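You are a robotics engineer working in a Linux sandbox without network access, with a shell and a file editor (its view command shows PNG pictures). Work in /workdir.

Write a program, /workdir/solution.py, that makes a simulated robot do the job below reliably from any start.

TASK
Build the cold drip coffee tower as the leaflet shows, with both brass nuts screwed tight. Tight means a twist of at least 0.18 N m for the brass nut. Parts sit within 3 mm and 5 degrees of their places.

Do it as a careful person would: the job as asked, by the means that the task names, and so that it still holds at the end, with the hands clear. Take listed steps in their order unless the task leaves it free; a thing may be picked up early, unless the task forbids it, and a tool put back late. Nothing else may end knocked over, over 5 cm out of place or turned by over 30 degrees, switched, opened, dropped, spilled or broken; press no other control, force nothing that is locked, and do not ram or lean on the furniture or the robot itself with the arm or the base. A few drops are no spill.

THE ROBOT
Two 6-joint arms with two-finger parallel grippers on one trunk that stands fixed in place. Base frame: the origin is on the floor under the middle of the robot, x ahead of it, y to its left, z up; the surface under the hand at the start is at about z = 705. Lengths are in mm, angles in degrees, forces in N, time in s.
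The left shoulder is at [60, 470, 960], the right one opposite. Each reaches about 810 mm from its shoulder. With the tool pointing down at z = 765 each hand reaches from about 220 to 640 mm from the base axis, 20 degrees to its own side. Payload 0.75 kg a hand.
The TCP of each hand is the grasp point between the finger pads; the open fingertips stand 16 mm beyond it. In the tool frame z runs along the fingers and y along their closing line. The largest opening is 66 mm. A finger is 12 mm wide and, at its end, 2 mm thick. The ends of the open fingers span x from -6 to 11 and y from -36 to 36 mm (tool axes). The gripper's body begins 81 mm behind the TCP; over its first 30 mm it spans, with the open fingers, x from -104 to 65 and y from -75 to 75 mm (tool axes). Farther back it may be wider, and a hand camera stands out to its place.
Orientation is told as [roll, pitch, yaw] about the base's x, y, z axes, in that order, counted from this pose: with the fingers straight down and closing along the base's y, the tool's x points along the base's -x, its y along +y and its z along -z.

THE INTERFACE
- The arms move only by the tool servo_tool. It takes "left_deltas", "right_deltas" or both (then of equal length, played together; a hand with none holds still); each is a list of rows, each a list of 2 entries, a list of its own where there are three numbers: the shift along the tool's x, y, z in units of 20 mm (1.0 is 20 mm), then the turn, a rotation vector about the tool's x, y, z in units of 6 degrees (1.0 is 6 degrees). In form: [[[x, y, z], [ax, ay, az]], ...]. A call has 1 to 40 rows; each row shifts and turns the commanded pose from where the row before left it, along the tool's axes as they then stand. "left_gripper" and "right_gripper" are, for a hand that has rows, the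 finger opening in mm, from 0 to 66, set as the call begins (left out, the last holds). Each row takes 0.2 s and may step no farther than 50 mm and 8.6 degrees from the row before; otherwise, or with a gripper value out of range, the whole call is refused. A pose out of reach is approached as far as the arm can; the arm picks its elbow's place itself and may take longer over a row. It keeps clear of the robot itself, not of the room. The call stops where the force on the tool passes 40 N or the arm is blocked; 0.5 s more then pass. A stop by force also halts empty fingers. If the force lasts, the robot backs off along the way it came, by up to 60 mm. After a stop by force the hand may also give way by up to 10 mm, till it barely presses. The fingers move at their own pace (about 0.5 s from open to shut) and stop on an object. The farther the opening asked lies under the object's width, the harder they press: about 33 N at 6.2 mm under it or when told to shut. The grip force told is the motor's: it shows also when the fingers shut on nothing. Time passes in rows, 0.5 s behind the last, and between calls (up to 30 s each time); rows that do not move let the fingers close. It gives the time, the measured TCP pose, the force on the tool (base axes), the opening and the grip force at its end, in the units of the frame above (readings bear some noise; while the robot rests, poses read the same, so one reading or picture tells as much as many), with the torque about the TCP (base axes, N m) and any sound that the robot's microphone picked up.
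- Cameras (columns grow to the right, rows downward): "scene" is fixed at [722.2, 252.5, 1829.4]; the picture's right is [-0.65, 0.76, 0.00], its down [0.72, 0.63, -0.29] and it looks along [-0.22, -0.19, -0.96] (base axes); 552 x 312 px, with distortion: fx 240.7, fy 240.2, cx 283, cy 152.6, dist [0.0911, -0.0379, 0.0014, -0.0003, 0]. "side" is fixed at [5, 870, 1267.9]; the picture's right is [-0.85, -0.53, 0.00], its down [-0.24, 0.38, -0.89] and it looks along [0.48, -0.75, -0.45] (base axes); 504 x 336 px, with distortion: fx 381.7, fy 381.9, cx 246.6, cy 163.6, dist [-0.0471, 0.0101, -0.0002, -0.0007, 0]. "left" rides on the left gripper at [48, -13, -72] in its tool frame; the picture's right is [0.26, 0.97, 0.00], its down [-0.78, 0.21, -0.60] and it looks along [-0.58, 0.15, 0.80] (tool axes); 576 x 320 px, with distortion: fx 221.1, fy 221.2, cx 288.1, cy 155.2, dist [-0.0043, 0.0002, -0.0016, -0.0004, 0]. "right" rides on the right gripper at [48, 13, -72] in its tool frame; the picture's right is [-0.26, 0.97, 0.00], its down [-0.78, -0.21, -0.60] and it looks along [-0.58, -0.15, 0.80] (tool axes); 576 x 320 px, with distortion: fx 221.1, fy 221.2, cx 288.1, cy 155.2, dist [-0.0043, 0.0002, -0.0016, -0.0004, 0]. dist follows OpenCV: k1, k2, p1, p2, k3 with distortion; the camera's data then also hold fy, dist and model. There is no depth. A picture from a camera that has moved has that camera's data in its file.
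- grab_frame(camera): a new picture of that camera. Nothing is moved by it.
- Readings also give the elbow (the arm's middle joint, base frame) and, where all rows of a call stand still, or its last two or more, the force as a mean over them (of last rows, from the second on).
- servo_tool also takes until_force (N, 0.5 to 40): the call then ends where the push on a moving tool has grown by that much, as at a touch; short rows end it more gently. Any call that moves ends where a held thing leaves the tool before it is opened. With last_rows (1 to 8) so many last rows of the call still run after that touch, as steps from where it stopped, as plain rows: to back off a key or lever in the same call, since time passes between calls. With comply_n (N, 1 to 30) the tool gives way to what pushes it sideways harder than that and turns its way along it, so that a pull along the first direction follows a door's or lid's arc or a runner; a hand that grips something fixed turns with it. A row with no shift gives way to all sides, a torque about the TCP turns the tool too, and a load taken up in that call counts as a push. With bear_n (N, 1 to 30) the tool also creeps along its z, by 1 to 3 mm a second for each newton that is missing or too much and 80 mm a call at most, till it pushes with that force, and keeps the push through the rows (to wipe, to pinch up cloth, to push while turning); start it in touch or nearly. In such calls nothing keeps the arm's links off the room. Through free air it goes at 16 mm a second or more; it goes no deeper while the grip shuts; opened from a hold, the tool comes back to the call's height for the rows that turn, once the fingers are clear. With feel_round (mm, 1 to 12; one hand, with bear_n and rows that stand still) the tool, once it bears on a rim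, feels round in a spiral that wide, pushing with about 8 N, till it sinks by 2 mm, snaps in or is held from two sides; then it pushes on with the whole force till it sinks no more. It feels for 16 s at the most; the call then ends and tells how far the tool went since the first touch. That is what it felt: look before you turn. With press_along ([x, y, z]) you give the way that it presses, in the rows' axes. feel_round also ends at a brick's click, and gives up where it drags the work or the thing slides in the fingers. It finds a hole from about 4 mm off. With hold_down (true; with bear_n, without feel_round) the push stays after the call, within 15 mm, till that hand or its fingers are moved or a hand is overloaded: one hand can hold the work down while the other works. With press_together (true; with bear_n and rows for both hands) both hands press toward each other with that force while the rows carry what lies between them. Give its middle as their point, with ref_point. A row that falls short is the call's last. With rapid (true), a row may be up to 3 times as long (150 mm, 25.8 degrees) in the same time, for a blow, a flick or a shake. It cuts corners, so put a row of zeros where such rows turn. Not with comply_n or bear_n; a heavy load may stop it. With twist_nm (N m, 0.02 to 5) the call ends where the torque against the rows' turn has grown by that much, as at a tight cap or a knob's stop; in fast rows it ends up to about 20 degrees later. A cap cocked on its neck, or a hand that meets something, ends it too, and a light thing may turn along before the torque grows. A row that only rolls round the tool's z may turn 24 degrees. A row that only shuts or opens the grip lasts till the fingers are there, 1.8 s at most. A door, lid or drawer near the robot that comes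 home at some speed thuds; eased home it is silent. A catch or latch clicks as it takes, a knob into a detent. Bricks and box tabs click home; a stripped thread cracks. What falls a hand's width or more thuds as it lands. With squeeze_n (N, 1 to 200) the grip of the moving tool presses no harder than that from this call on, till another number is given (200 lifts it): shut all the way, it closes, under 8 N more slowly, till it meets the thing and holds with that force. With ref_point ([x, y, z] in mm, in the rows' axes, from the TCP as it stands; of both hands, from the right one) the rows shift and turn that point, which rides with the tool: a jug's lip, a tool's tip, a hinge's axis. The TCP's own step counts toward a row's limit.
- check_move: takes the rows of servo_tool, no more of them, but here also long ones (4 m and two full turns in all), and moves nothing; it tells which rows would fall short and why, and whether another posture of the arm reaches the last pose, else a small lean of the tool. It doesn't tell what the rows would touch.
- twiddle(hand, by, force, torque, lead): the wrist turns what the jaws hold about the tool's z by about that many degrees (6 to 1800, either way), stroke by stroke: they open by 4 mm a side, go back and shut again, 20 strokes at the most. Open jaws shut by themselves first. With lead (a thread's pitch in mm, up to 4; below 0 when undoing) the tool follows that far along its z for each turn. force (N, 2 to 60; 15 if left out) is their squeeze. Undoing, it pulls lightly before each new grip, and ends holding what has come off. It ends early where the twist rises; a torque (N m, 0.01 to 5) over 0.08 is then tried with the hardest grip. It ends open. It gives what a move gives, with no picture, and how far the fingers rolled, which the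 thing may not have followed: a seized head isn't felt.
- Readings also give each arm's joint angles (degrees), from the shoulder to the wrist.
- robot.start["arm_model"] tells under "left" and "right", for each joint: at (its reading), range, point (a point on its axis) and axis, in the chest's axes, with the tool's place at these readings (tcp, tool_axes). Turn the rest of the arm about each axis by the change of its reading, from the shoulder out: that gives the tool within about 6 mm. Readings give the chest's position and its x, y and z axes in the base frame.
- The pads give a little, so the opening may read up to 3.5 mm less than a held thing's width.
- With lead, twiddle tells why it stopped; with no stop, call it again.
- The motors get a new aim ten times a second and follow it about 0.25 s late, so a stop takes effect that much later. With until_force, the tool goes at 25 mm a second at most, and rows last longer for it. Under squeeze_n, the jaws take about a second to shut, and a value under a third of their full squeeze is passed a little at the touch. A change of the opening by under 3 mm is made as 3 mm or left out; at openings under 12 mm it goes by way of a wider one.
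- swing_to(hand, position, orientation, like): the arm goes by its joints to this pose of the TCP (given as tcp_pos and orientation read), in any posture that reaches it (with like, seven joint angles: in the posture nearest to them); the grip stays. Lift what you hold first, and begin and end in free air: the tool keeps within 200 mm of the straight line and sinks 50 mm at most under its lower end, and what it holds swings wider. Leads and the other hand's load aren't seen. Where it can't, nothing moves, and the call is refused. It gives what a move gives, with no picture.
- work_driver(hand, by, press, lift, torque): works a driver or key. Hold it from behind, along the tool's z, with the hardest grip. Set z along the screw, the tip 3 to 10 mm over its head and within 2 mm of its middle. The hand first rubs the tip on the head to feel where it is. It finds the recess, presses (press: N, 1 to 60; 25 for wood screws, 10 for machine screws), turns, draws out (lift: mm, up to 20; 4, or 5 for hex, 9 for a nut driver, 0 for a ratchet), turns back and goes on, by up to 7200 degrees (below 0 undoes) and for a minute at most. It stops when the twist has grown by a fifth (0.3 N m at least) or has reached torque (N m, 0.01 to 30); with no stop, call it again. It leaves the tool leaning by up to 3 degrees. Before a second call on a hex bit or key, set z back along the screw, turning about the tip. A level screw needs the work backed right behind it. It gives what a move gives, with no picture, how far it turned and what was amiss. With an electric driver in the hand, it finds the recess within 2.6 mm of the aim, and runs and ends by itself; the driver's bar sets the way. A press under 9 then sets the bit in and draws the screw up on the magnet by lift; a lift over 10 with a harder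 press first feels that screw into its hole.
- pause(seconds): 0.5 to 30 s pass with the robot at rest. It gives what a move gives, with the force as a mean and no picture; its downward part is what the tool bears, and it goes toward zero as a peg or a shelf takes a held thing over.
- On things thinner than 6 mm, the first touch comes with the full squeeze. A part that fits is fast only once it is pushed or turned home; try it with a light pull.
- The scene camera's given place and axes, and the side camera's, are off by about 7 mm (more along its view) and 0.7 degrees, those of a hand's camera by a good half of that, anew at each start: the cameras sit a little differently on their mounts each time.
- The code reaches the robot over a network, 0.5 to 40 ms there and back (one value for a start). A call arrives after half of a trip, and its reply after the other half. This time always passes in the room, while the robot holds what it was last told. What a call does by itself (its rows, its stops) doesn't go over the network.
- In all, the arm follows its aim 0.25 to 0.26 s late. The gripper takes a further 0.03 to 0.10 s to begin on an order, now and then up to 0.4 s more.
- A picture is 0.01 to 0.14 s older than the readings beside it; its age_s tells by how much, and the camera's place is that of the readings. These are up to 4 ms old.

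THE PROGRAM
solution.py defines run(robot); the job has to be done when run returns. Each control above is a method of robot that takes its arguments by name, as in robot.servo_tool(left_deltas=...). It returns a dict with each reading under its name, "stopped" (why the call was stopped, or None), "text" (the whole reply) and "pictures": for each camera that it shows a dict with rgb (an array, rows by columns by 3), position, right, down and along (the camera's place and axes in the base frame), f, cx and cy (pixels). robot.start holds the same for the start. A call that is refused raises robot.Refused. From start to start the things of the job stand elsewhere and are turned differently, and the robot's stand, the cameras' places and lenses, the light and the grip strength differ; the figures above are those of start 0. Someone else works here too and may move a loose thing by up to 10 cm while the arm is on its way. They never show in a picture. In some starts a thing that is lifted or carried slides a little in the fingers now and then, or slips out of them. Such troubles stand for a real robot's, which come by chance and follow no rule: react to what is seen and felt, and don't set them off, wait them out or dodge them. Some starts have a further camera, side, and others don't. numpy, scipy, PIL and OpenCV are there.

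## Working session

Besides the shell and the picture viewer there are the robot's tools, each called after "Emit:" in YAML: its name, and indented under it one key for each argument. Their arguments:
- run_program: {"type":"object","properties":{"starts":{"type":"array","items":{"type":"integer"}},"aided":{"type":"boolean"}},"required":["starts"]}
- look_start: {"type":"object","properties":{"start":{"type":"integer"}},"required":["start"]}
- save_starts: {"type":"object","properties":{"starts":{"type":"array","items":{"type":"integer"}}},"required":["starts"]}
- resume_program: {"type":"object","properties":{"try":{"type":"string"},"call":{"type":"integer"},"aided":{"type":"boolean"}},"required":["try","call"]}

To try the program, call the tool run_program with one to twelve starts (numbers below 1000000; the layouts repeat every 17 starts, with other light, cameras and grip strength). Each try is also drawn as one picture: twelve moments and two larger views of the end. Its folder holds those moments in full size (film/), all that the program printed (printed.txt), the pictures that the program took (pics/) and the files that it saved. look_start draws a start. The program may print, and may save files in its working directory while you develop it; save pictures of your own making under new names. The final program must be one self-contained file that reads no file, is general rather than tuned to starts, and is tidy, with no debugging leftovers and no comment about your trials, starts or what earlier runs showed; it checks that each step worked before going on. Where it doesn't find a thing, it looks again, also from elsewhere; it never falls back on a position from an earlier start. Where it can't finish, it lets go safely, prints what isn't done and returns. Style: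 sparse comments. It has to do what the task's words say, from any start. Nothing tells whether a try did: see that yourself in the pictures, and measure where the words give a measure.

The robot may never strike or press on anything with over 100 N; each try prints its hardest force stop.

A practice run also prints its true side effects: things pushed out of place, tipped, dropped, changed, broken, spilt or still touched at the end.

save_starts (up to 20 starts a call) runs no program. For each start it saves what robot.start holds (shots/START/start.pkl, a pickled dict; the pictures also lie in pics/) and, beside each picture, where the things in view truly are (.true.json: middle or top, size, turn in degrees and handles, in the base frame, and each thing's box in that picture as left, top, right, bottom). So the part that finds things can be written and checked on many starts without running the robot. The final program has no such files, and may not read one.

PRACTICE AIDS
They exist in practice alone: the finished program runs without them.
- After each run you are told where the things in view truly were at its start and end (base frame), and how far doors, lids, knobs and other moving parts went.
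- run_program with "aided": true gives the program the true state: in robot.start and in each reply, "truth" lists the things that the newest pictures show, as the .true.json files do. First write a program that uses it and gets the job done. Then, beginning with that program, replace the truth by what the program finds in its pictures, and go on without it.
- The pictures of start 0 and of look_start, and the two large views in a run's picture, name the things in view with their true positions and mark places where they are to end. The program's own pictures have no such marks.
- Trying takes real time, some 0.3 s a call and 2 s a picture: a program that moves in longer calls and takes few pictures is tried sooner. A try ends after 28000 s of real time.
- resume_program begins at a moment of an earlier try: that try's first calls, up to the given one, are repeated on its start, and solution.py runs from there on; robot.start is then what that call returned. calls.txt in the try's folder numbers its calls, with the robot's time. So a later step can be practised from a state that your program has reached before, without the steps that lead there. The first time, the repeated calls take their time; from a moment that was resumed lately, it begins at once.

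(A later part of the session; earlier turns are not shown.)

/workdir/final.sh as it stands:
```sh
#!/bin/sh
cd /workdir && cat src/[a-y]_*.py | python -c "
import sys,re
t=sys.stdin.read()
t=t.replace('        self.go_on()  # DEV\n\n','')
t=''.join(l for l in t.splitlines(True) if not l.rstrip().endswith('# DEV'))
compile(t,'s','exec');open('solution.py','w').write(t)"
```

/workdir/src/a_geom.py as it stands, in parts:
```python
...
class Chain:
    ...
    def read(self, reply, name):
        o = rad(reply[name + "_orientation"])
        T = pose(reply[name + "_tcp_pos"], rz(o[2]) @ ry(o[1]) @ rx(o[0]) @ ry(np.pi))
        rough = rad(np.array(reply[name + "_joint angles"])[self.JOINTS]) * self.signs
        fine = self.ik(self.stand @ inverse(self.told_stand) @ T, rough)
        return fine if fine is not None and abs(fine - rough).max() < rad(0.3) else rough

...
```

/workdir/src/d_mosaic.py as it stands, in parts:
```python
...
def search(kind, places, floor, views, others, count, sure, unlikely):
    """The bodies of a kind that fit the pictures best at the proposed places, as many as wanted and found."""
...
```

Emit:
run_program:
  starts: [0,1,2,3,5,6,8,10,13,14]
  aided: true

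```text
start 0: the program ran to its end; ended at 3645 s after 1569 calls; force stops 1, the hardest at 43 N; side effects: ct valve on the floor; ct shelf1 was dropped, not set down; ct tank was dropped, not set down; ct cup was dropped, not set down; picture: runs/038_start0/film.png
truly, at the start (base frame, mm): amber jar middle [630.0, 236.0, 745.0], turned -84.0 degrees; jar strainer middle [486.0, 442.0, 719.0], turned 34.0 degrees; grounds cup middle [365.0, 391.0, 746.0], turned 162.0 degrees; stemmed filter middle [335.0, 285.0, 747.0], turned -166.0 degrees; drip spreader middle [513.0, 351.0, 721.0], turned 73.0 degrees; water tank middle [642.0, 139.0, 742.0], turned 143.0 degrees; needle valve middle [348.0, -260.0, 764.0], turned -88.0 degrees; tank lid middle [329.0, -336.0, 721.0], turned 145.0 degrees; tower shelf middle [594.0, -335.0, 719.0], turned -93.0 degrees; brass sleeve middle [433.0, -248.0, 756.0], turned -88.0 degrees; tower shelf middle [513.0, -330.0, 719.0], turned -88.0 degrees; brass sleeve middle [436.0, -363.0, 756.0], turned -88.0 degrees; brass nut middle [611.0, -189.0, 713.0], turned -128.0 degrees; brass nut middle [392.0, -417.0, 722.0], turned 147.0 degrees; glassware board middle [497.0, 305.0, 709.0], turned -90.0 degrees; drip tower base middle [522.0, -10.0, 817.0], turned -90.0 degrees
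truly, at the end (base frame, mm): amber jar middle [450.0, 240.0, 745.0], turned -100.0 degrees; jar strainer middle [418.0, 320.0, 722.0], turned 36.0 degrees; grounds cup middle [561.0, 243.0, 746.0], turned 153.0 degrees; stemmed filter middle [383.0, 254.0, 747.0], turned -154.0 degrees; drip spreader middle [544.0, 385.0, 721.0], turned 73.0 degrees; water tank middle [698.0, 59.0, 734.0], turned -145.0 degrees; needle valve middle [257.0, -192.0, 7.0], turned 110.0 degrees; tank lid middle [344.0, -336.0, 721.0], turned 22.0 degrees; tower shelf middle [597.0, -387.0, 719.0], turned 86.0 degrees; brass sleeve middle [407.0, -263.0, 756.0], turned 92.0 degrees; tower shelf middle [500.0, -293.0, 719.0], turned 86.0 degrees; brass sleeve middle [401.0, -292.0, 723.0], turned -128.0 degrees; brass nut middle [435.0, -402.0, 722.0], turned 40.0 degrees; brass nut middle [394.0, -406.0, 722.0], turned 151.0 degrees; tower parts board middle [487.0, -324.0, 719.0], turned -90.0 degrees; drip tower base middle [346.0, -10.0, 817.0], turned -90.0 degrees
truly, parts that move: coffee mill crank turns from 0 (shut) to 360 (open) degrees: 0 at the start, 0 to 0 on the way, 0 at the end; coffee mill drawer slides from 0 (shut) to 75 (open) mm: 0 at the start, 0 to 0 on the way, 0 at the end
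ray([ 341., -329.,  720.]), 4, np.float64(1.75))]
1556   found False [('lid', array([ 341., -329.,  720.]), 0, np.float64(1.81))]
1556 >> FOUND lid [ 341. -329.  720.] tilt 0 TRUE ([342.0, -328.0, 721.0], 0) err 1 cpu 17
1556     placed [  -6.97 -317.86 -255.48] [0. 0. 0.]
1556   lid plan 12.81 right [ 341.46 -328.89  720.32] 0.0 [ 0.41 -1.52 23.85] 28.0
1560     refit lid [ 0.17  2.97 -1.37] 0.75 129
1562     at grasp [1.8  0.15 0.16] 0.0
1563     opening 55.4
1564 >> FETCHED lid
DONE 3644.9

start 1: the program ran to its end; ended at 4641 s after 1699 calls; force stops 0; side effects: none; picture: runs/038_start1/film.png
truly, at the start (base frame, mm): amber jar middle [536.0, 46.0, 736.0], turned 78.0 degrees; jar strainer middle [406.0, 375.0, 722.0], turned -144.0 degrees; grounds cup middle [540.0, 251.0, 746.0], turned 167.0 degrees; stemmed filter middle [513.0, 395.0, 743.0], turned -175.0 degrees; drip spreader middle [240.0, 325.0, 721.0], turned 104.0 degrees; water tank middle [384.0, 183.0, 751.0], turned -140.0 degrees; needle valve middle [258.0, -295.0, 764.0], turned -87.0 degrees; tank lid middle [231.0, -393.0, 721.0], turned 9.0 degrees; tower shelf middle [531.0, -446.0, 719.0], turned -88.0 degrees; brass sleeve middle [342.0, -281.0, 756.0], turned -87.0 degrees; tower shelf middle [416.0, -448.0, 719.0], turned -88.0 degrees; brass sleeve middle [348.0, -396.0, 756.0], turned -87.0 degrees; brass nut middle [444.0, -282.0, 722.0], turned 176.0 degrees; brass nut middle [351.0, -478.0, 722.0], turned -129.0 degrees; drip tower base middle [422.0, -60.0, 817.0], turned -90.0 degrees; tower parts board middle [386.0, -364.0, 719.0], turned -87.0 degrees
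truly, at the end (base frame, mm): amber jar middle [429.0, 269.0, 745.0], turned 143.0 degrees; jar strainer middle [266.0, 194.0, 722.0], turned 52.0 degrees; grounds cup middle [513.0, 190.0, 746.0], turned 62.0 degrees; stemmed filter middle [331.0, 270.0, 747.0], turned 137.0 degrees; drip spreader middle [525.0, 335.0, 721.0], turned -169.0 degrees; water tank middle [362.0, 191.0, 751.0], turned -140.0 degrees; needle valve middle [451.0, -287.0, 721.0], turned -139.0 degrees; tank lid middle [283.0, -451.0, 721.0], turned 5.0 degrees; tower shelf middle [506.0, -416.0, 719.0], turned -95.0 degrees; brass sleeve middle [306.0, -332.0, 723.0], turned -91.0 degrees; tower shelf middle [405.0, -420.0, 719.0], turned 91.0 degrees; brass sleeve middle [428.0, -359.0, 733.0], turned -15.0 degrees; brass nut middle [459.0, -262.0, 722.0], turned -75.0 degrees; brass nut middle [514.0, -273.0, 722.0], turned -72.0 degrees; tower parts board middle [387.0, -355.0, 719.0], turned -88.0 degrees; teal gym shorts middle [320.0, -733.0, 740.0], its own corners (two of the hem, then the upper outer ends) [[369.0, -744.0, 706.0], [364.0, -627.0, 706.0], [253.0, -614.0, 710.0], [230.0, -762.0, 707.0]], the middle of its top edge [299.0, -656.0, 706.0], 18% lying open
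truly, parts that move: coffee mill crank turns from 0 (shut) to 360 (open) degrees: 0 at the start, 0 to 0 on the way, 0 at the end; coffee mill drawer slides from 0 (shut) to 75 (open) mm: 0 at the start, 0 to 0 on the way, 0 at the end
y([ 222., -381.,  721.]), 0, np.float64(1.66))]
1686   found False [('lid', array([ 222., -381.,  721.]), 0, np.float64(1.94))]
1686 >> FOUND lid [ 222. -381.  721.] tilt 0 TRUE ([230.0, -382.0, 721.0], 0) err 8 cpu 14
1686     placed [-122.03 -358.44 -255.27] [0. 0. 0.]
1686   lid plan 11.84 right [ 222.1  -381.22  720.53] 0.0 [ 3.28  1.9  23.2 ] 42.0
1690     refit lid [-2.1   2.7  -1.03] 0.7 129
1692     at grasp [ 0.66  0.33 -0.28] 0.0
1693     opening 55.6
1694 >> FETCHED lid
DONE 4640.9

start 2: the program ran to its end; ended at 3313 s after 1324 calls; force stops 0; side effects: ct sleeve0 was dropped, not set down; ct tank was dropped, not set down; ct shelf1 was dropped, not set down; ct nut0 was dropped, not set down; picture: runs/038_start2/film.png
truly, at the start (base frame, mm): amber jar middle [485.0, 198.0, 740.0], turned -35.0 degrees; jar strainer middle [501.0, 457.0, 722.0], turned 79.0 degrees; grounds cup middle [614.0, 337.0, 746.0], turned -45.0 degrees; stemmed filter middle [392.0, 327.0, 747.0], turned 28.0 degrees; drip spreader middle [372.0, 454.0, 721.0], turned -26.0 degrees; water tank middle [625.0, 203.0, 742.0], turned -131.0 degrees; needle valve middle [368.0, -204.0, 764.0], turned -91.0 degrees; tank lid middle [339.0, -386.0, 721.0], turned 29.0 degrees; tower shelf middle [617.0, -284.0, 719.0], turned -91.0 degrees; brass sleeve middle [453.0, -196.0, 756.0], turned -91.0 degrees; tower shelf middle [530.0, -282.0, 719.0], turned -91.0 degrees; brass sleeve middle [451.0, -311.0, 756.0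], turned -91.0 degrees; brass nut middle [461.0, -385.0, 722.0], turned -179.0 degrees; brass nut middle [639.0, -144.0, 713.0], turned 161.0 degrees; drip tower base middle [522.0, 40.0, 817.0], turned -90.0 degrees; glassware board middle [503.0, 347.0, 709.0], turned -89.0 degrees
truly, at the end (base frame, mm): amber jar middle [502.0, 284.0, 745.0], turned 41.0 degrees; jar strainer middle [505.0, 428.0, 722.0], turned -47.0 degrees; grounds cup middle [615.0, 363.0, 746.0], turned -81.0 degrees; stemmed filter middle [391.0, 330.0, 747.0], turned 26.0 degrees; drip spreader middle [405.0, 426.0, 721.0], turned -31.0 degrees; water tank middle [485.0, -126.0, 734.0], turned -93.0 degrees; needle valve middle [392.0, -146.0, 737.0], turned 173.0 degrees; tank lid middle [363.0, -326.0, 721.0], turned 42.0 degrees; tower shelf middle [639.0, -276.0, 719.0], turned -91.0 degrees; brass sleeve middle [443.0, -242.0, 756.0], turned -93.0 degrees; tower shelf middle [542.0, -259.0, 719.0], turned 89.0 degrees; brass sleeve middle [395.0, -274.0, 756.0], turned -31.0 degrees; brass nut middle [415.0, -350.0, 722.0], turned -19.0 degrees; brass nut middle [454.0, -363.0, 722.0], turned -62.0 degrees; tower parts board middle [510.0, -276.0, 719.0], turned -92.0 degrees; teal gym shorts middle [420.0, -633.0, 740.0], its own corners (two of the hem, then the upper outer ends) [[469.0, -644.0, 706.0], [464.0, -527.0, 706.0], [353.0, -514.0, 710.0], [330.0, -662.0, 707.0]], the middle of its top edge [399.0, -556.0, 706.0], 18% lying open
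truly, parts that move: coffee mill crank turns from 0 (shut) to 360 (open) degrees: 0 at the start, 0 to 0 on the way, 0 at the end; coffee mill drawer slides from 0 (shut) to 75 (open) mm: 0 at the start, 0 to 0 on the way, 0 at the end
y([ 352., -364.,  720.]), 0, np.float64(1.6))]
1311   found False [('lid', array([ 352., -364.,  721.]), 0, np.float64(1.69))]
1311 >> FOUND lid [ 352. -364.  721.] tilt 0 TRUE ([349.0, -371.0, 721.0], 0) err 8 cpu 22
1311     placed [ -10.37 -355.54 -255.23] [0. 0. 0.]
1311   lid plan 13.02 right [ 352.22 -364.02  720.57] 0.0 [ 0.25 -0.07 23.98] 20.0
1315     refit lid [ 0.46  2.55 -1.31] 0.82 132
1317     at grasp [ 0.32  0.52 -0.45] 0.0
1318     opening 55.9
1319 >> FETCHED lid
DONE 3312.6

start 3: the program ran to its end; ended at 6038 s after 2407 calls; force stops 9, the hardest at 50 N; side effects: ct nut0 was dropped, not set down; ct sleeve0 was dropped, not set down; ct nut1 was dropped, not set down; picture: runs/038_start3/film.png
truly, at the start (base frame, mm): amber jar middle [423.0, 259.0, 745.0], turned 63.0 degrees; jar strainer middle [385.0, 475.0, 722.0], turned 77.0 degrees; grounds cup middle [247.0, 240.0, 746.0], turned 160.0 degrees; stemmed filter middle [350.0, 396.0, 747.0], turned -66.0 degrees; drip spreader middle [221.0, 352.0, 720.0], turned 122.0 degrees; water tank middle [550.0, 81.0, 742.0], turned 4.0 degrees; needle valve middle [272.0, -200.0, 764.0], turned -90.0 degrees; tank lid middle [221.0, -310.0, 720.0], turned 73.0 degrees; tower shelf middle [522.0, -275.0, 719.0], turned -90.0 degrees; brass sleeve middle [357.0, -190.0, 756.0], turned -90.0 degrees; tower shelf middle [435.0, -275.0, 719.0], turned -90.0 degrees; brass sleeve middle [357.0, -305.0, 756.0], turned -90.0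 degrees; brass nut middle [288.0, -388.0, 722.0], turned 47.0 degrees; brass nut middle [370.0, -408.0, 715.0], turned -137.0 degrees; drip tower base middle [422.0, 40.0, 817.0], turned -90.0 degrees; tower parts board middle [397.0, -275.0, 719.0], turned -90.0 degrees
truly, at the end (base frame, mm): 
truly, parts that move: coffee mill drawer slides from 0 (shut) to 75 (open) mm: 0 at the start, 0 to 0 on the way, 0 at the end; coffee mill crank turns from 0 (shut) to 360 (open) degrees: 0 at the start, 0 to 0 on the way, 0 at the end
  found True [('lid', array([ 446., -220.,  716.]), 6, np.float64(1.0))]
2392   found True [('lid', array([ 505., -263.,  717.]), 11, np.float64(1.11))]
2392 >> FOUND lid [494. 392. 718.] tilt 0 TRUE None err None cpu 127
2392     placed [ 150.36  409.57 -258.22] [0. 0. 0.]
2392   lid plan 10.32 left [494.45 392.03 717.58] 0.0 [-1.11  1.11 23.85] 28.0
2398     refit lid [-0.76  0.99 -1.43] 0.36 125
2400     at grasp [-0.6   0.59 -0.11] 0.0
2401     opening 56.2
2402 >> FETCHED lid
DONE 6038.3

start 5: the program ran to its end; ended at 3390 s after 1467 calls; force stops 0; side effects: ct jar was dropped, not set down; ct tank was dropped, not set down; ct nut1 was dropped, not set down; ct cup was dropped, not set down; picture: runs/038_start5/film.png
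truly, at the start (base frame, mm): amber jar middle [469.0, 237.0, 745.0], turned -69.0 degrees; jar strainer middle [438.0, 413.0, 722.0], turned 17.0 degrees; grounds cup middle [601.0, 384.0, 746.0], turned 87.0 degrees; stemmed filter middle [497.0, 323.0, 747.0], turned 164.0 degrees; drip spreader middle [289.0, 340.0, 721.0], turned 27.0 degrees; water tank middle [581.0, 123.0, 742.0], turned -6.0 degrees; needle valve middle [322.0, -250.0, 764.0], turned -90.0 degrees; tank lid middle [288.0, -335.0, 721.0], turned -141.0 degrees; tower shelf middle [595.0, -381.0, 719.0], turned 97.0 degrees; brass sleeve middle [407.0, -240.0, 756.0], turned -90.0 degrees; tower shelf middle [485.0, -325.0, 719.0], turned -90.0 degrees; brass sleeve middle [407.0, -355.0, 756.0], turned -90.0 degrees; brass nut middle [316.0, -430.0, 722.0], turned -131.0 degrees; brass nut middle [364.0, -230.0, 722.0], turned 136.0 degrees; tower parts board middle [447.0, -325.0, 719.0], turned -90.0 degrees; drip tower base middle [472.0, -10.0, 817.0], turned -90.0 degrees
truly, at the end (base frame, mm): amber jar middle [343.0, 233.0, 745.0], turned -77.0 degrees; jar strainer middle [398.0, 371.0, 722.0], turned -154.0 degrees; grounds cup middle [463.0, 219.0, 746.0], turned -118.0 degrees; stemmed filter middle [530.0, 357.0, 747.0], turned -122.0 degrees; drip spreader middle [468.0, 293.0, 721.0], turned 41.0 degrees; water tank middle [463.0, 356.0, 751.0], turned 152.0 degrees; needle valve middle [298.0, -218.0, 726.0], turned 49.0 degrees; tank lid middle [431.0, -406.0, 721.0], turned -4.0 degrees; tower shelf middle [579.0, -362.0, 719.0], turned 104.0 degrees; brass sleeve middle [369.0, -442.0, 723.0], turned 5.0 degrees; tower shelf middle [497.0, -393.0, 719.0], turned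 109.0 degrees; brass sleeve middle [459.0, -466.0, 720.0], turned -22.0 degrees; brass nut middle [371.0, -519.0, 713.0], turned 115.0 degrees; brass nut middle [259.0, -143.0, 720.0], turned -175.0 degrees; tower parts board middle [425.0, -324.0, 719.0], turned -82.0 degrees; teal gym shorts middle [370.0, -683.0, 740.0], its own corners (two of the hem, then the upper outer ends) [[419.0, -694.0, 706.0], [414.0, -577.0, 706.0], [303.0, -564.0, 710.0], [280.0, -712.0, 707.0]], the middle of its top edge [349.0, -606.0, 706.0], 18% lying open
truly, parts that move: coffee mill crank turns from 0 (shut) to 360 (open) degrees: 0 at the start, 0 to 0 on the way, 0 at the end; coffee mill drawer slides from 0 (shut) to 75 (open) mm: 0 at the start, 0 to 0 on the way, 0 at the end
461.,  720.]), 2, np.float64(1.68))]
1454   found False [('lid', array([ 301., -461.,  720.]), 1, np.float64(1.76))]
1454 >> FOUND lid [ 301. -461.  720.] tilt 1 TRUE ([301.0, -462.0, 721.0], 0) err 1 cpu 20
1454     placed [ -46.62 -442.99 -255.33] [ 0.3   0.88 -0.  ]
1454   lid plan 12.81 right [ 301.1  -460.61  720.47] 0.93 [-1.52  0.41 23.85] 28.0
1458     refit lid [-0.27 -2.25 -0.98] 0.82 147
1460     at grasp [-0.6   0.37 -0.49] 0.0
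1461     opening 55.6
1462 >> FETCHED lid
DONE 3390.1

start 6: the program ran to its end; ended at 3371 s after 1396 calls; force stops 0; side effects: none; picture: runs/038_start6/film.png
truly, at the start (base frame, mm): amber jar middle [602.0, 271.0, 736.0], turned -21.0 degrees; jar strainer middle [333.0, 461.0, 722.0], turned 135.0 degrees; grounds cup middle [591.0, 645.0, 732.0], turned 3.0 degrees; stemmed filter middle [260.0, 359.0, 743.0], turned 38.0 degrees; drip spreader middle [295.0, 561.0, 721.0], turned 161.0 degrees; water tank middle [537.0, 406.0, 751.0], turned 119.0 degrees; needle valve middle [321.0, -113.0, 764.0], turned -88.0 degrees; tank lid middle [339.0, -176.0, 721.0], turned -68.0 degrees; tower shelf middle [609.0, -247.0, 719.0], turned 90.0 degrees; brass sleeve middle [405.0, -99.0, 756.0], turned -88.0 degrees; tower shelf middle [486.0, -181.0, 719.0], turned -88.0 degrees; brass sleeve middle [410.0, -214.0, 756.0], turned -88.0 degrees; brass nut middle [542.0, -45.0, 715.0], turned 90.0 degrees; brass nut middle [300.0, -277.0, 722.0], turned -48.0 degrees; drip tower base middle [472.0, 140.0, 817.0], turned -90.0 degrees; glassware board middle [447.0, 455.0, 709.0], turned -90.0 degrees
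truly, at the end (base frame, mm): amber jar middle [464.0, 518.0, 745.0], turned -64.0 degrees; jar strainer middle [400.0, 391.0, 722.0], turned 99.0 degrees; grounds cup middle [462.0, 437.0, 746.0], turned -44.0 degrees; stemmed filter middle [363.0, 488.0, 747.0], turned -88.0 degrees; drip spreader middle [575.0, 535.0, 721.0], turned -115.0 degrees; water tank middle [557.0, 392.0, 751.0], turned -4.0 degrees; needle valve middle [370.0, -65.0, 718.0], turned 122.0 degrees; tank lid middle [319.0, -170.0, 721.0], turned 3.0 degrees; tower shelf middle [621.0, -260.0, 719.0], turned 86.0 degrees; brass sleeve middle [292.0, -329.0, 720.0], turned -168.0 degrees; tower shelf middle [507.0, -249.0, 719.0], turned -89.0 degrees; brass sleeve middle [382.0, -258.0, 723.0], turned -3.0 degrees; brass nut middle [583.0, 320.0, 720.0], turned 43.0 degrees; brass nut middle [406.0, -264.0, 722.0], turned -30.0 degrees; tower parts board middle [462.0, -195.0, 719.0], turned -94.0 degrees; drip tower base middle [350.0, 64.0, 817.0], turned -91.0 degrees
truly, parts that move: coffee mill crank turns from 0 (shut) to 360 (open) degrees: 0 at the start, 0 to 0 on the way, 0 at the end; coffee mill drawer slides from 0 (shut) to 75 (open) mm: 0 at the start, 0 to 0 on the way, 0 at the end
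ray([ 322., -157.,  720.]), 0, np.float64(1.86))]
1382   found False [('lid', array([ 322., -157.,  720.]), 0, np.float64(1.93))]
1382 >> FOUND lid [ 322. -157.  720.] tilt 0 TRUE ([324.0, -160.0, 721.0], 0) err 4 cpu 19
1382     placed [ -25.09 -224.4  -255.81] [0. 0. 0.]
1382   lid plan 12.25 right [ 321.66 -156.79  719.99] 0.0 [-0.79  1.37 23.85] 28.0
1387     refit lid [ 0.77 -2.06 -0.8 ] 0.84 156
1389     at grasp [0.13 0.29 1.01] 0.0
1390     opening 55.2
1391 >> FETCHED lid
DONE 3370.6

start 8: the program ran to its end; ended at 3204 s after 1264 calls; force stops 0; side effects: none; picture: runs/038_start8/film.png
truly, at the start (base frame, mm): amber jar middle [580.0, 207.0, 740.0], turned 123.0 degrees; jar strainer middle [475.0, 451.0, 722.0], turned -172.0 degrees; grounds cup middle [306.0, 547.0, 732.0], turned -2.0 degrees; stemmed filter middle [301.0, 335.0, 747.0], turned -109.0 degrees; drip spreader middle [382.0, 389.0, 721.0], turned -78.0 degrees; water tank middle [471.0, 257.0, 751.0], turned -93.0 degrees; needle valve middle [304.0, -206.0, 764.0], turned -84.0 degrees; tank lid middle [302.0, -139.0, 717.0], turned -31.0 degrees; tower shelf middle [560.0, -257.0, 719.0], turned -84.0 degrees; brass sleeve middle [388.0, -188.0, 756.0], turned -84.0 degrees; tower shelf middle [474.0, -265.0, 719.0], turned -84.0 degrees; brass sleeve middle [399.0, -303.0, 756.0], turned -84.0 degrees; brass nut middle [353.0, -370.0, 722.0], turned -41.0 degrees; brass nut middle [404.0, -359.0, 722.0], turned -84.0 degrees; drip tower base middle [472.0, 40.0, 817.0], turned -90.0 degrees; tower parts board middle [436.0, -269.0, 719.0], turned -84.0 degrees
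truly, at the end (base frame, mm): amber jar middle [545.0, 426.0, 745.0], turned -64.0 degrees; jar strainer middle [468.0, 439.0, 722.0], turned -177.0 degrees; grounds cup middle [455.0, 342.0, 746.0], turned 115.0 degrees; stemmed filter middle [323.0, 293.0, 747.0], turned -37.0 degrees; drip spreader middle [324.0, 437.0, 721.0], turned 52.0 degrees; water tank middle [405.0, 293.0, 743.0], turned -46.0 degrees; needle valve middle [339.0, -210.0, 721.0], turned 143.0 degrees; tank lid middle [526.0, -183.0, 721.0], turned -27.0 degrees; tower shelf middle [560.0, -316.0, 719.0], turned 93.0 degrees; brass sleeve middle [413.0, -108.0, 718.0], turned 167.0 degrees; tower shelf middle [449.0, -235.0, 719.0], turned -89.0 degrees; brass sleeve middle [370.0, -240.0, 756.0], turned 24.0 degrees; brass nut middle [319.0, -356.0, 722.0], turned -22.0 degrees; brass nut middle [399.0, -352.0, 722.0], turned -114.0 degrees; tower parts board middle [446.0, -257.0, 719.0], turned -87.0 degrees; drip tower base middle [351.0, 3.0, 817.0], turned -90.0 degrees
truly, parts that move: coffee mill crank turns from 0 (shut) to 360 (open) degrees: 0 at the start, 0 to 0 on the way, 0 at the end
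rray([ 301., -130.,  718.]), 18, np.float64(1.75)), ('lid', array([ 293., -120.,  752.]), 36, np.float64(1.14))]
1251 >> FOUND lid [ 301. -130.  718.] tilt 18 TRUE ([303.0, -133.0, 719.0], 18) err 4 cpu 45
1251     placed [ -45.77 -138.75 -257.05] [-18.27  -1.45   0.  ]
1251   lid plan 3.6 right [ 300.73 -129.87  718.37] 18.32 [-3.51  3.51 22.58] 50.0
1255     refit lid [-0.48  2.5  -1.45] 0.81 142
1257     at grasp [ 1.27  0.51 -0.79] 0.0
1258     opening 56.0
1259 >> FETCHED lid
DONE 3204.0

start 10: the program ran to its end; ended at 2854 s after 1059 calls; force stops 0; side effects: none; picture: runs/038_start10/film.png
truly, at the start (base frame, mm): amber jar middle [645.0, 175.0, 736.0], turned 74.0 degrees; jar strainer middle [507.0, 522.0, 722.0], turned 18.0 degrees; grounds cup middle [625.0, 592.0, 732.0], turned 1.0 degrees; stemmed filter middle [309.0, 376.0, 743.0], turned 33.0 degrees; drip spreader middle [417.0, 533.0, 720.0], turned -71.0 degrees; water tank middle [495.0, 245.0, 742.0], turned -173.0 degrees; needle valve middle [372.0, -150.0, 764.0], turned -90.0 degrees; tank lid middle [337.0, -202.0, 721.0], turned -173.0 degrees; tower shelf middle [665.0, -280.0, 719.0], turned -118.0 degrees; brass sleeve middle [457.0, -140.0, 756.0], turned -90.0 degrees; tower shelf middle [535.0, -225.0, 719.0], turned -90.0 degrees; brass sleeve middle [457.0, -255.0, 756.0], turned -90.0 degrees; brass nut middle [316.0, -125.0, 715.0], turned -29.0 degrees; brass nut middle [379.0, -320.0, 722.0], turned -2.0 degrees; drip tower base middle [522.0, 90.0, 817.0], turned -90.0 degrees; glassware board middle [497.0, 405.0, 709.0], turned -90.0 degrees
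truly, at the end (base frame, mm): amber jar middle [464.0, 390.0, 745.0], turned 134.0 degrees; jar strainer middle [593.0, 455.0, 722.0], turned 18.0 degrees; grounds cup middle [400.0, 341.0, 746.0], turned 61.0 degrees; stemmed filter middle [574.0, 342.0, 747.0], turned -127.0 degrees; drip spreader middle [368.0, 484.0, 721.0], turned -62.0 degrees; water tank middle [512.0, 338.0, 751.0], turned 6.0 degrees; needle valve middle [380.0, -112.0, 737.0], turned -7.0 degrees; tank lid middle [370.0, -205.0, 721.0], turned 170.0 degrees; tower shelf middle [670.0, -278.0, 719.0], turned -117.0 degrees; brass sleeve middle [417.0, -193.0, 756.0], turned -61.0 degrees; tower shelf middle [560.0, -223.0, 719.0], turned -89.0 degrees; brass sleeve middle [383.0, -256.0, 756.0], turned -148.0 degrees; brass nut middle [480.0, -306.0, 722.0], turned 135.0 degrees; brass nut middle [416.0, -306.0, 722.0], turned -18.0 degrees; tower parts board middle [498.0, -225.0, 719.0], turned -90.0 degrees; drip tower base middle [360.0, 14.0, 817.0], turned -91.0 degrees
truly, parts that move: coffee mill crank turns from 0 (shut) to 360 (open) degrees: 0 at the start, 0 to 0 on the way, 0 at the end
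rray([ 333., -206.,  720.]), 0, np.float64(1.83))]
1046   found False [('lid', array([ 333., -206.,  721.]), 0, np.float64(1.94))]
1046 >> FOUND lid [ 333. -206.  721.] tilt 0 TRUE ([333.0, -206.0, 721.0], 0) err 0 cpu 20
1046     placed [ -27.9  -218.18 -255.03] [0. 0. 0.]
1046   lid plan 12.81 right [ 332.63 -205.95  720.77] 0.0 [-1.37  0.79 23.85] 28.0
1050     refit lid [ 2.34 -1.3  -1.33] 0.7 153
1052     at grasp [1.04 1.09 1.26] 0.0
1053     opening 55.1
1054 >> FETCHED lid
DONE 2854.0

start 13: the program ran to its end; ended at 2799 s after 1133 calls; force stops 1, the hardest at 40 N; side effects: none; picture: runs/038_start13/film.png
truly, at the start (base frame, mm): amber jar middle [489.0, 206.0, 736.0], turned -84.0 degrees; jar strainer middle [397.0, 412.0, 722.0], turned -42.0 degrees; grounds cup middle [506.0, 388.0, 746.0], turned -3.0 degrees; stemmed filter middle [299.0, 346.0, 747.0], turned 104.0 degrees; drip spreader middle [226.0, 241.0, 720.0], turned 139.0 degrees; water tank middle [409.0, 305.0, 751.0], turned -86.0 degrees; needle valve middle [269.0, -202.0, 764.0], turned -90.0 degrees; tank lid middle [221.0, -361.0, 721.0], turned -33.0 degrees; tower shelf middle [519.0, -277.0, 719.0], turned -90.0 degrees; brass sleeve middle [354.0, -192.0, 756.0], turned -90.0 degrees; tower shelf middle [432.0, -277.0, 719.0], turned -90.0 degrees; brass sleeve middle [354.0, -307.0, 756.0], turned -90.0 degrees; brass nut middle [305.0, -408.0, 717.0], turned -46.0 degrees; brass nut middle [354.0, -364.0, 722.0], turned -90.0 degrees; tower parts board middle [394.0, -277.0, 719.0], turned -90.0 degrees; drip tower base middle [422.0, 40.0, 817.0], turned -90.0 degrees
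truly, at the end (base frame, mm): amber jar middle [503.0, 289.0, 745.0], turned -154.0 degrees; jar strainer middle [390.0, 442.0, 722.0], turned -26.0 degrees; grounds cup middle [501.0, 418.0, 746.0], turned 161.0 degrees; stemmed filter middle [283.0, 358.0, 747.0], turned -30.0 degrees; drip spreader middle [321.0, 278.0, 721.0], turned -2.0 degrees; water tank middle [410.0, 349.0, 751.0], turned -14.0 degrees; needle valve middle [257.0, -235.0, 721.0], turned 8.0 degrees; tank lid middle [311.0, -230.0, 721.0], turned 115.0 degrees; tower shelf middle [504.0, -342.0, 719.0], turned 90.0 degrees; brass sleeve middle [323.0, -125.0, 714.0], turned -103.0 degrees; tower shelf middle [433.0, -348.0, 719.0], turned 90.0 degrees; brass sleeve middle [360.0, -247.0, 756.0], turned -117.0 degrees; brass nut middle [305.0, -354.0, 722.0], turned 86.0 degrees; brass nut middle [423.0, -198.0, 722.0], turned -24.0 degrees; tower parts board middle [401.0, -283.0, 719.0], turned -89.0 degrees; drip tower base middle [339.0, 2.0, 817.0], turned -88.0 degrees
truly, parts that move: coffee mill crank turns from 0 (shut) to 360 (open) degrees: 0 at the start, 0 to 0 on the way, 0 at the end; coffee mill drawer slides from 0 (shut) to 75 (open) mm: 0 at the start, 0 to 0 on the way, 0 at the end
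717.]), 16, np.float64(1.51))]
1119   found False [('lid', array([ 217., -357.,  717.]), 15, np.float64(1.65))]
1119 >> FOUND lid [ 217. -357.  717.] tilt 15 TRUE ([211.0, -357.0, 717.0], 12) err 6 cpu 15
1119     placed [-125.49 -350.16 -259.04] [  0.42 -14.95  -0.  ]
1119   lid plan 6.14 right [ 216.77 -356.6   716.51] 14.95 [-3.28 -1.9  23.2 ] 42.0
1123     refit lid [-1.63  0.75 -1.1 ] 0.72 137
1125     at grasp [-0.59  0.75 -0.54] 0.0
1126     opening 56.1
1127 >> FETCHED lid
DONE 2799.4

start 14: the program ran to its end; ended at 6172 s after 2433 calls; force stops 0; side effects: ct valve on the floor; ct cup was dropped, not set down; ct valve was dropped, not set down; ct shelf0 was dropped, not set down; picture: runs/038_start14/film.png
truly, at the start (base frame, mm): amber jar middle [535.0, -19.0, 736.0], turned -96.0 degrees; jar strainer middle [362.0, 218.0, 722.0], turned 81.0 degrees; grounds cup middle [475.0, 175.0, 746.0], turned 96.0 degrees; stemmed filter middle [317.0, 293.0, 747.0], turned 177.0 degrees; drip spreader middle [213.0, 181.0, 721.0], turned 78.0 degrees; water tank middle [408.0, 47.0, 742.0], turned -43.0 degrees; needle valve middle [260.0, -341.0, 764.0], turned -84.0 degrees; tank lid middle [277.0, -473.0, 721.0], turned -120.0 degrees; tower shelf middle [503.0, -356.0, 719.0], turned -88.0 degrees; brass sleeve middle [343.0, -323.0, 756.0], turned -84.0 degrees; tower shelf middle [429.0, -400.0, 719.0], turned -84.0 degrees; brass sleeve middle [354.0, -437.0, 756.0], turned -84.0 degrees; brass nut middle [294.0, -295.0, 722.0], turned 4.0 degrees; brass nut middle [239.0, -298.0, 722.0], turned -60.0 degrees; tower parts board middle [391.0, -403.0, 719.0], turned -84.0 degrees; drip tower base middle [422.0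, -110.0, 817.0], turned -90.0 degrees
truly, at the end (base frame, mm): amber jar middle [308.0, 132.0, 745.0], turned -135.0 degrees; jar strainer middle [415.0, 268.0, 722.0], turned -101.0 degrees; grounds cup middle [486.0, 151.0, 746.0], turned -23.0 degrees; stemmed filter middle [302.0, 242.0, 747.0], turned 51.0 degrees; drip spreader middle [391.0, 173.0, 721.0], turned 117.0 degrees; water tank middle [350.0, -380.0, 751.0], turned 4.0 degrees; needle valve middle [563.0, -67.0, 7.0], turned 52.0 degrees; tank lid middle [274.0, -493.0, 721.0], turned 54.0 degrees; tower shelf middle [593.0, -346.0, 719.0], turned -88.0 degrees; brass sleeve middle [366.0, -341.0, 723.0], turned 36.0 degrees; tower shelf middle [523.0, -456.0, 725.0], turned 60.0 degrees; brass sleeve middle [539.0, -688.0, 714.0], turned -90.0 degrees; brass nut middle [447.0, -474.0, 722.0], turned 134.0 degrees; brass nut middle [394.0, -480.0, 722.0], turned 160.0 degrees; tower parts board middle [429.0, -397.0, 719.0], turned -89.0 degrees; teal gym shorts middle [320.0, -783.0, 740.0], its own corners (two of the hem, then the upper outer ends) [[369.0, -794.0, 706.0], [364.0, -677.0, 706.0], [253.0, -664.0, 710.0], [230.0, -812.0, 707.0]], the middle of its top edge [299.0, -706.0, 706.0], 18% lying open
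truly, parts that move: coffee mill crank turns from 0 (shut) to 360 (open) degrees: 0 at the start, 0 to 0 on the way, 0 at the end; coffee mill drawer slides from 0 (shut) to 75 (open) mm: 0 at the start, 0 to 0 on the way, 0 at the end
rray([ 315., -459.,  721.]), 4, np.float64(1.9))]
2420   found False [('lid', array([ 315., -459.,  721.]), 0, np.float64(1.98))]
2420 >> FOUND lid [ 315. -459.  721.] tilt 0 TRUE ([310.0, -461.0, 721.0], 0) err 5 cpu 15
2420     placed [ -31.48 -369.65 -254.61] [0. 0. 0.]
2420   lid plan 12.42 right [ 314.6  -459.41  721.19] 0.0 [ 0.25  0.07 23.98] 20.0
2424     refit lid [ 1.35  1.51 -1.53] 0.84 135
2426     at grasp [0.61 0.57 0.18] 0.0
2427     opening 55.6
2428 >> FETCHED lid
DONE 6172.4
```

```bash
cd /workdir; cat > tools/ssum.py <<'E'
import sys,glob,re
for d in sorted(glob.glob(f'/workdir/runs/{sys.argv[1]}_*'),key=lambda d:int(d.split('start')[-1])):
    L=open(d+'/printed.txt').read().split('\n');print('==',d.split('/')[-1]);cur=None;out=[]
    for l in L:
        m=re.match(r'\s*(\d+) >> (\w+) ?(.*)',l)
        if m and m[2]=='SLOT': cur=dict(k=m[3],n=int(m[1]),tr=[],det=0,edges=0);continue
        if cur is None: continue
        if 'TROUBLE' in l and 'purpose' not in l: cur['tr'].append(re.sub(r' @.*','',l.split(': ',1)[1]).replace('the ','')[:38])
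        if ' detour ' in l: cur['det']+=1
        if 'found True' in l: cur['edges']+=1
        if m and m[2] in('FETCHED','FAILED'):
            n=int(m[1])-cur['n']
            if cur['tr'] or m[2]=='FAILED' or cur['edges']: print(f"  {cur['k']} @{cur['n']} {m[2]} n{n} det{cur['det']} edg{cur['edges']}",'; '.join(cur['tr'])[:230])
            else: out.append(cur['k'][:3]+'*'*cur['det'])
    print('  ok:',*out)
E
python tools/ssum.py 038
```

```text
== 038_start0
  filter @315 FETCHED n39 det0 edg0 left arm was stopped: stopped in row 6
  tank @628 FAILED n161 det0 edg0 no grasp takes tank to tower; no grasp takes tank to tower; no grasp takes tank to tower; no grasp takes tank to tower; no grasp takes tank to tower; no grasp takes tank to tower; no grasp takes tank to tower; no grasp takes tank 
  valve @795 FAILED n692 det3 edg17 fingers missed valve; fingers missed valve; fingers missed valve; fingers missed valve; fingers missed valve; valve is not where it was; right arm was stopped: stopped in row ; fingers missed valve
  lid @1493 FETCHED n71 det0 edg0 lid is not where it was
  ok: jar str* she cup spr sle sle she nut nut
== 038_start1
  jar @83 FETCHED n86 det1 edg2 
  valve @708 FAILED n938 det4 edg32 no grasp takes valve to tower; hand does not get to valve; no grasp takes valve to tower; no grasp takes valve to tower; fingers missed valve; fingers missed valve; no grasp takes valve to tower; fingers missed valve
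  ok: str she cup fil spr sle sle she nut nut tan lid
== 038_start2
  strainer @140 FETCHED n69 det0 edg0 left arm was stopped: stopped in row 6
  filter @311 FETCHED n73 det0 edg0 left arm was stopped: stopped in row 7
  sleeve @487 FETCHED n209 det4 edg2 hand does not get to sleeve; hand does not get to sleeve; hand does not get to sleeve; hand does not get to sleeve
  nut @799 FETCHED n99 det0 edg0 hand does not get to nut; hand does not get to nut
  tank @903 FETCHED n125 det0 edg3 fingers missed tank
  valve @1033 FAILED n213 det0 edg2 fingers missed valve; no grasp takes valve to tower; no grasp takes valve to tower; no grasp takes valve to tower; right arm was stopped: stopped in row ; no grasp takes valve to tower; no grasp takes valve to tower; no grasp take
  lid @1251 FETCHED n68 det0 edg0 lid is not where it was
  ok: jar she cup spr sle she nut
== 038_start3
  shelf @182 FETCHED n108 det0 edg0 right arm was stopped: stopped in row ; right arm was stopped: stopped in row 
  sleeve @442 FETCHED n117 det0 edg2 
  sleeve @565 FETCHED n77 det0 edg4 sleeve is not where it was
  shelf @647 FETCHED n81 det0 edg0 hand does not get to shelf
  nut @733 FETCHED n65 det0 edg0 nut is not where it was
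  nut @803 FAILED n259 det8 edg2 right arm was stopped: stopped in row ; right arm was stopped: stopped in row ; right arm was stopped: stopped in row ; right arm was stopped: stopped in row ; right arm was stopped: stopped in row ; right arm was stopped: stopped
  valve @1117 FAILED n891 det3 edg28 valve is not where it was; fingers missed valve; fingers missed valve; fingers missed valve; no grasp takes valve to tower; fingers missed valve; fingers missed valve; no grasp takes valve to tower
  lid @2014 FETCHED n388 det0 edg16 lid is not where it was; right arm was stopped: stopped in row ; lid is not where it was
  ok: jar str cup fil spr tan
== 038_start5
  sleeve @377 FETCHED n79 det0 edg0 right arm was stopped: stopped in row 
  nut @602 FAILED n335 det6 edg16 nut does not come up freely; nut does not come up freely; nut does not come up freely; nut does not come up freely; nut does not come up freely; right arm was stopped: stopped in row ; right arm was stopped: stopped in row ; right
  valve @995 FAILED n391 det6 edg3 valve is not where it was; fingers missed valve; right arm was stopped: stopped in row ; fingers missed valve; fingers missed valve; fingers missed valve; fingers missed valve; fingers missed valve
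  lid @1391 FETCHED n71 det0 edg0 lid is not where it was
  ok: jar str she cup fil spr sle she nut tan
== 038_start6
  sleeve @443 FETCHED n89 det1 edg2 fingers missed sleeve
  shelf @536 FETCHED n62 det0 edg0 shelf is not where it was; right arm was stopped: stopped in row 
  nut @603 FETCHED n238 det1 edg2 right arm was stopped: stopped in row ; hand does not get to nut; nut is not where it was; hand does not get to nut; right arm was stopped: stopped in row 
  nut @847 FAILED n242 det3 edg2 nut is not where it was; nut is not where it was; fingers missed nut; hand does not get to nut; no grasp takes nut to tower; right arm was stopped: stopped in row ; hand does not get to nut; right arm was stopped: stopped in row 
  valve @1144 FAILED n196 det0 edg0 valve is not where it was; no grasp takes valve to tower; no grasp takes valve to tower; no grasp takes valve to tower; no grasp takes valve to tower; no grasp takes valve to tower; no grasp takes valve to tower; no grasp takes va
  ok: jar str she cup fil spr sle tan lid
== 038_start8
  filter @344 FETCHED n54 det0 edg0 left arm finds no free way; left arm finds no free way
  sleeve @501 FETCHED n80 det1 edg0 hand does not get to sleeve
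  nut @635 FETCHED n68 det0 edg0 nut is not where it was
  valve @807 FAILED n405 det4 edg6 valve is not where it was; fingers missed valve; fingers missed valve; right arm was stopped: stopped in row ; fingers missed valve; fingers missed valve; fingers missed valve; right arm was stopped: stopped in row 
  ok: jar* str she cup* spr sle she nut tan lid
== 038_start10
  cup @239 FETCHED n138 det2 edg2 
  valve @772 FAILED n234 det0 edg12 no grasp takes valve to tower; no grasp takes valve to tower; no grasp takes valve to tower; no grasp takes valve to tower; no grasp takes valve to tower; no grasp takes valve to tower; no grasp takes valve to tower; no grasp take
  ok: jar str she fil spr sle sle she nut nut tan lid
== 038_start13
  sleeve @460 FETCHED n149 det1 edg2 hand does not get to sleeve
  nut @713 FETCHED n71 det0 edg0 nut is not where it was
  valve @839 FAILED n239 det1 edg0 fingers missed valve; fingers missed valve; no grasp takes valve to tower; fingers missed valve; fingers missed valve; fingers missed valve; no grasp takes valve to tower; right arm was stopped: stopped in row 
  ok: jar str she cup* fil spr sle she nut tan lid
== 038_start14
  jar @83 FETCHED n138 det3 edg0 hand does not get to jar
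  cup @328 FETCHED n94 det1 edg0 cup is not where it was
  sleeve @523 FETCHED n116 det0 edg4 
  sleeve @644 FAILED n590 det4 edg22 fingers missed sleeve; hand does not get to sleeve; fingers missed sleeve; fingers missed sleeve; hand does not get to sleeve; fingers missed sleeve; fingers missed sleeve; fingers missed sleeve
  nut @1295 FETCHED n100 det0 edg0 nut is not where it was; right arm was stopped: stopped in row 
  nut @1401 FETCHED n95 det0 edg0 nut is not where it was; fingers missed nut
  tank @1501 FETCHED n71 det0 edg0 right arm was stopped: stopped in row 
  valve @1577 FAILED n776 det2 edg28 valve is not where it was; fingers missed valve; valve is not where it was; no grasp takes valve to tower; fingers missed valve; no grasp takes valve to tower; fingers missed valve; no grasp takes valve to tower
  lid @2359 FETCHED n69 det0 edg0 lid is not where it was
  ok: str she fil spr she
```

```bash
cd /workdir && ./final.sh; cat > tools/slog.py <<'E'
import sys,re
run,lo,hi=sys.argv[1],int(sys.argv[2]),int(sys.argv[3]);n=0
for l in open(f'/workdir/runs/038_start{run}/printed.txt'):
    m=re.match(r'\s*(\d+) ',l) or re.search(r'(?:call|STOP|SOUND) (\d+)',l)
    if m:n=int(m[1])
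    if lo<=n<=hi and l.strip() and ' placed ' not in l:
        l=re.sub(r'np\.float64|array|[()\']','',l);l=re.sub(r' +',' ',l);l=re.sub(r'\.(?=[,\] ])','',l);print(re.sub(r' @.*| \|.*','',l).strip()[:170])
E
for a in "13 839 960" "8 807 960" "10 772 850" "6 1144 1200"; do echo "=== $a"; python tools/slog.py $a | head -36; done
```

```text
=== 13 839 960
839 >> SLOT valve
839 valve plan 13.3 right [ 274.17 -202.54 763.78] 0.0 [-0 -2.7 99.09] 35.0
845 refit valve [ 1.34 1.19 -0.09] 0.36 119
847 at grasp [1.18 0.11 0.39] 0.0
848 opening 9.5
!! TROUBLE call 848 t 1932: the fingers missed the valve
861 found False [valve, [ 279, -210, 763], 5, 1.38]
870 found False [valve, [ 279, -210, 763], 5, 1.56]
870 >> FOUND valve [ 279 -210 763] tilt 5 TRUE [274.0, -210.0, 764.0], 5 err 6 cpu 15
870 valve plan 13.3 right [ 279.41 -210.02 762.51] 4.84 [ 1.35 -2.34 99.09] 35.0
874 refit valve [ 0.11 1.15 -0.02] 0.63 113
876 at grasp [-1.49 -1.09 -0.27] 0.0
877 opening 12.1
SOUND 881 [heard: thud]
883 >> DROP valve [ 274 -203 845] height 81 opening 0.0
!! TROUBLE call 883 t 2003: dropped on purpose
886 lost from the hand valve 0.0 [ 268.4 -202.22 880.82]
896 found False [valve, [ 306, -118, 718], 88, 1.22]
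903 found False [valve, [ 330, -124, 719], 90, 1.36]
903 >> FOUND valve [ 330 -124 719] tilt 90 TRUE [257.0, -234.0, 721.0], 90 err 132 cpu 18
903 valve plan 3.27 right [ 329.57 -123.8 718.7 ] 90.37 [-4.8 -1.29 98.08] 50.0
907 refit valve [-0.81 0.44 -0.27] 0.5 110
909 at grasp [-0.56 1.43 0.4 ] 4.0
910 opening 17.4
!! TROUBLE call 910 t 2066: the fingers missed the valve
923 found False [valve, [ 262, -235, 720], 92, 1.19, valve, [ 326, -126, 755], 65, 1.12, valve, [ 368, -147, 962], 3, 0.98, valve, [ 314, -173, 1007], 62, 1.03]
932 found False [valve, [ 346, -134, 718], 94, 1.21, valve, [ 342, -136, 743], 76, 1.21]
932 >> FOUND valve [ 346 -134 718] tilt 94 TRUE [257.0, -234.0, 721.0], 90 err 134 cpu 61
932 valve plan -99 None [ 346.37 -134.18 717.93] 94.29 None None
!! TROUBLE call 932 t 2131: no grasp takes the valve to the tower
945 found False [valve, [ 330, -128, 737], 56, 1.17, valve, [ 319, -168, 940], 25, 0.97, valve, [ 353, -135, 740], 92, 1.1, valve, [ 323, -174, 942], 110, 1.01, valve, [ 
954 found False [valve, [ 323, -128, 719], 91, 1.34, valve, [ 346, -132, 738], 95, 1.19]
954 >> FOUND valve [ 323 -128 719] tilt 91 TRUE [257.0, -234.0, 721.0], 90 err 125 cpu 56
954 valve plan 1.05 right [ 323 -128.03 718.56] 90.82 [-4.97 0 98.08] 50.0
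958 refit valve [ 3.09 0.3 -0.37] 0.5 118
960 at grasp [ 1.12 -0.25 1.1 ] 2.25
=== 8 807 960
807 >> SLOT valve
807 valve plan 13.3 right [ 302.11 -203.11 762.88] 0.0 [-0.7 -2.61 99.09] 35.0
813 refit valve [ 0.99 -1.2 0.2 ] 0.33 120
!! TROUBLE call 813 t 1726: the valve is not where it was
826 found False [valve, [ 413, -100, 723], 89, 1.05]
835 found False [valve, [ 314, -187, 762], 3, 1.38]
835 >> FOUND valve [ 314 -187 762] tilt 3 TRUE [316.0, -191.0, 764.0], 3 err 5 cpu 17
835 valve plan 13.3 right [ 313.77 -187.35 761.88] 2.95 [-0.7 -2.61 99.09] 35.0
839 refit valve [0.37 0.51 0.02] 0.57 122
841 at grasp [-0.58 0.22 -0.07] 0.0
842 opening 11.8
847 >> DROP valve [ 314 -186 806] height 42 opening 0.0
!! TROUBLE call 847 t 1797: dropped on purpose
850 lost from the hand valve 0.0 [ 314.89 -180.57 809.4 ]
860 found False [valve, [ 411, -101, 726], 97, 1.06, valve, [ 342, -298, 926], 52, 0.94, valve, [ 386, -129, 773], 26, 1.01, valve, [348, -66, 964], 13, 0.93]
869 found False [valve, [ 409, -103, 722], 87, 1.28, valve, [ 413, -106, 743], 92, 1.03]
869 >> FOUND valve [ 409 -103 722] tilt 87 TRUE [337.0, -214.0, 721.0], 90 err 133 cpu 51
869 valve plan 4.18 right [ 409.14 -102.84 722.09] 86.7 [-6.08 -1.63 97.1 ] 60.0
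873 refit valve [ 0.25 -1.98 0.46] 0.56 115
877 at grasp [0.05 0.65 0.43] 2.47
878 opening 17.6
!! TROUBLE call 878 t 1898: the fingers missed the valve
891 found False [valve, [ 405, -110, 719], 84, 1.07, valve, [ 419, -101, 737], 92, 1.12, valve, [356, -74, 870], 13, 0.94, valve, [361, -69, 952], 53, 0.94]
901 found False [valve, [ 415, -101, 722], 97, 1.36, valve, [ 419, -105, 752], 113, 1.15]
901 >> FOUND valve [ 415 -101 722] tilt 97 TRUE [337.0, -214.0, 721.0], 90 err 137 cpu 59
901 valve plan 5.38 right [ 415.27 -101.2 722.24] 96.62 [-9 0 93] 90.0
905 refit valve [ 6.31 -2.35 -0.28] 0.53 99
907 at grasp [ 1.31 -1.05 -0.3 ] 0.65
908 opening 0.0
!! TROUBLE call 908 t 2011: the fingers missed the valve
920 found False [valve, [ 395, -118, 721], 88, 1.03, valve, [420, -94, 737], 93, 1.03, valve, [354, -77, 867], 8, 1.0, valve, [406, 38, 981], 84, 0.9]
930 found False [valve, [422, -96, 721], 97, 1.19, valve, [ 428, -107, 745], 72, 1.08]
930 found True [valve, [349, -68, 877], 2, 0.93]
937 found True [valve, [347, -67, 876], 3, 0.96]
=== 10 772 850
772 >> SLOT valve
772 valve plan 13.3 right [ 371.28 -150.29 763.05] 0.0 [-0.7 -2.61 99.09] 35.0
778 refit valve [ 1.09 1.77 -0.83] 0.63 122
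782 at grasp [ 0.45 -0.72 1.79] 0.0
783 opening 11.9
788 >> DROP valve [ 371 -149 790] height 26 opening 0.0
!! TROUBLE call 788 t 1682: dropped on purpose
791 lost from the hand valve 0.0 [ 370.68 -149.7 807.15]
801 found False [valve, [350, -48, 920], 111, 1.06, valve, [384, -90, 740], 95, 0.96, valve, [ 451, -213, 860], 36, 0.93, valve, [ 430, -191, 953], 34, 0.98, valve, [ 380
808 found False [valve, [354, -66, 947], 22, 1.01]
808 found True [valve, [ 379, -113, 735], 73, 1.02, valve, [ 379, -112, 737], 94, 1.13]
817 found True [valve, [443, -99, 711], 90, 1.08, valve, [ 379, -112, 737], 92, 1.28]
817 >> FOUND valve [ 379 -112 737] tilt 92 TRUE [380.0, -112.0, 737.0], 91 err 1 cpu 173
817 valve plan -99 None [ 378.89 -112.31 737.12] 92.17 None None
!! TROUBLE call 817 t 1800: no grasp takes the valve to the tower
830 found False [valve, [384, -87, 738], 86, 1.05, valve, [358, -67, 866], 10, 0.91]
837 found False [valve, [ 379, -110, 737], 88, 1.16]
837 found True [valve, [ 357, -107, 712], 90, 0.91, valve, [ 369, -163, 738], 89, 1.02]
846 found True [valve, [447, -97, 711], 91, 1.01, valve, [ 379, -112, 737], 92, 1.3]
846 >> FOUND valve [ 379 -112 737] tilt 92 TRUE [380.0, -112.0, 737.0], 91 err 1 cpu 199
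846 valve plan -99 None [ 378.61 -112.47 737.16] 91.73 None None
!! TROUBLE call 846 t 1943: no grasp takes the valve to the tower
=== 6 1144 1200
1144 >> SLOT valve
1144 valve plan 13.3 left [ 317.39 -109.69 763.42] 0.0 [-2.61 0.7 99.09] 35.0
1148 refit valve [-0.38 7.07 -0.04] 0.32 127
!! TROUBLE call 1148 t 2450: the valve is not where it was
1163 found False [valve, [ 339, -104, 761], 5, 1.0, valve, [352, -13, 899], 87, 0.99, valve, [344, -9, 864], 26, 0.98, valve, [ 291, -224, 1014], 54, 0.91]
1172 found False [valve, [ 339, -104, 762], 6, 1.54, valve, [ 338, -103, 775], 174, 1.08]
1172 >> FOUND valve [ 339 -104 762] tilt 6 TRUE [342.0, -107.0, 764.0], 6 err 5 cpu 59
1172 valve plan 13.3 left [ 338.69 -104.11 761.69] 6.01 [-2.7 0 99.09] 35.0
1178 refit valve [ 0.49 0.32 -0.01] 0.59 127
1180 at grasp [-0.97 -0.65 -0.34] 0.0
1181 opening 12.0
1186 >> DROP valve [ 340 -105 794] height 30 opening 0.2
!! TROUBLE call 1186 t 2586: dropped on purpose
1188 lost from the hand valve 0.2 [ 337.75 -108.58 816.84]
```

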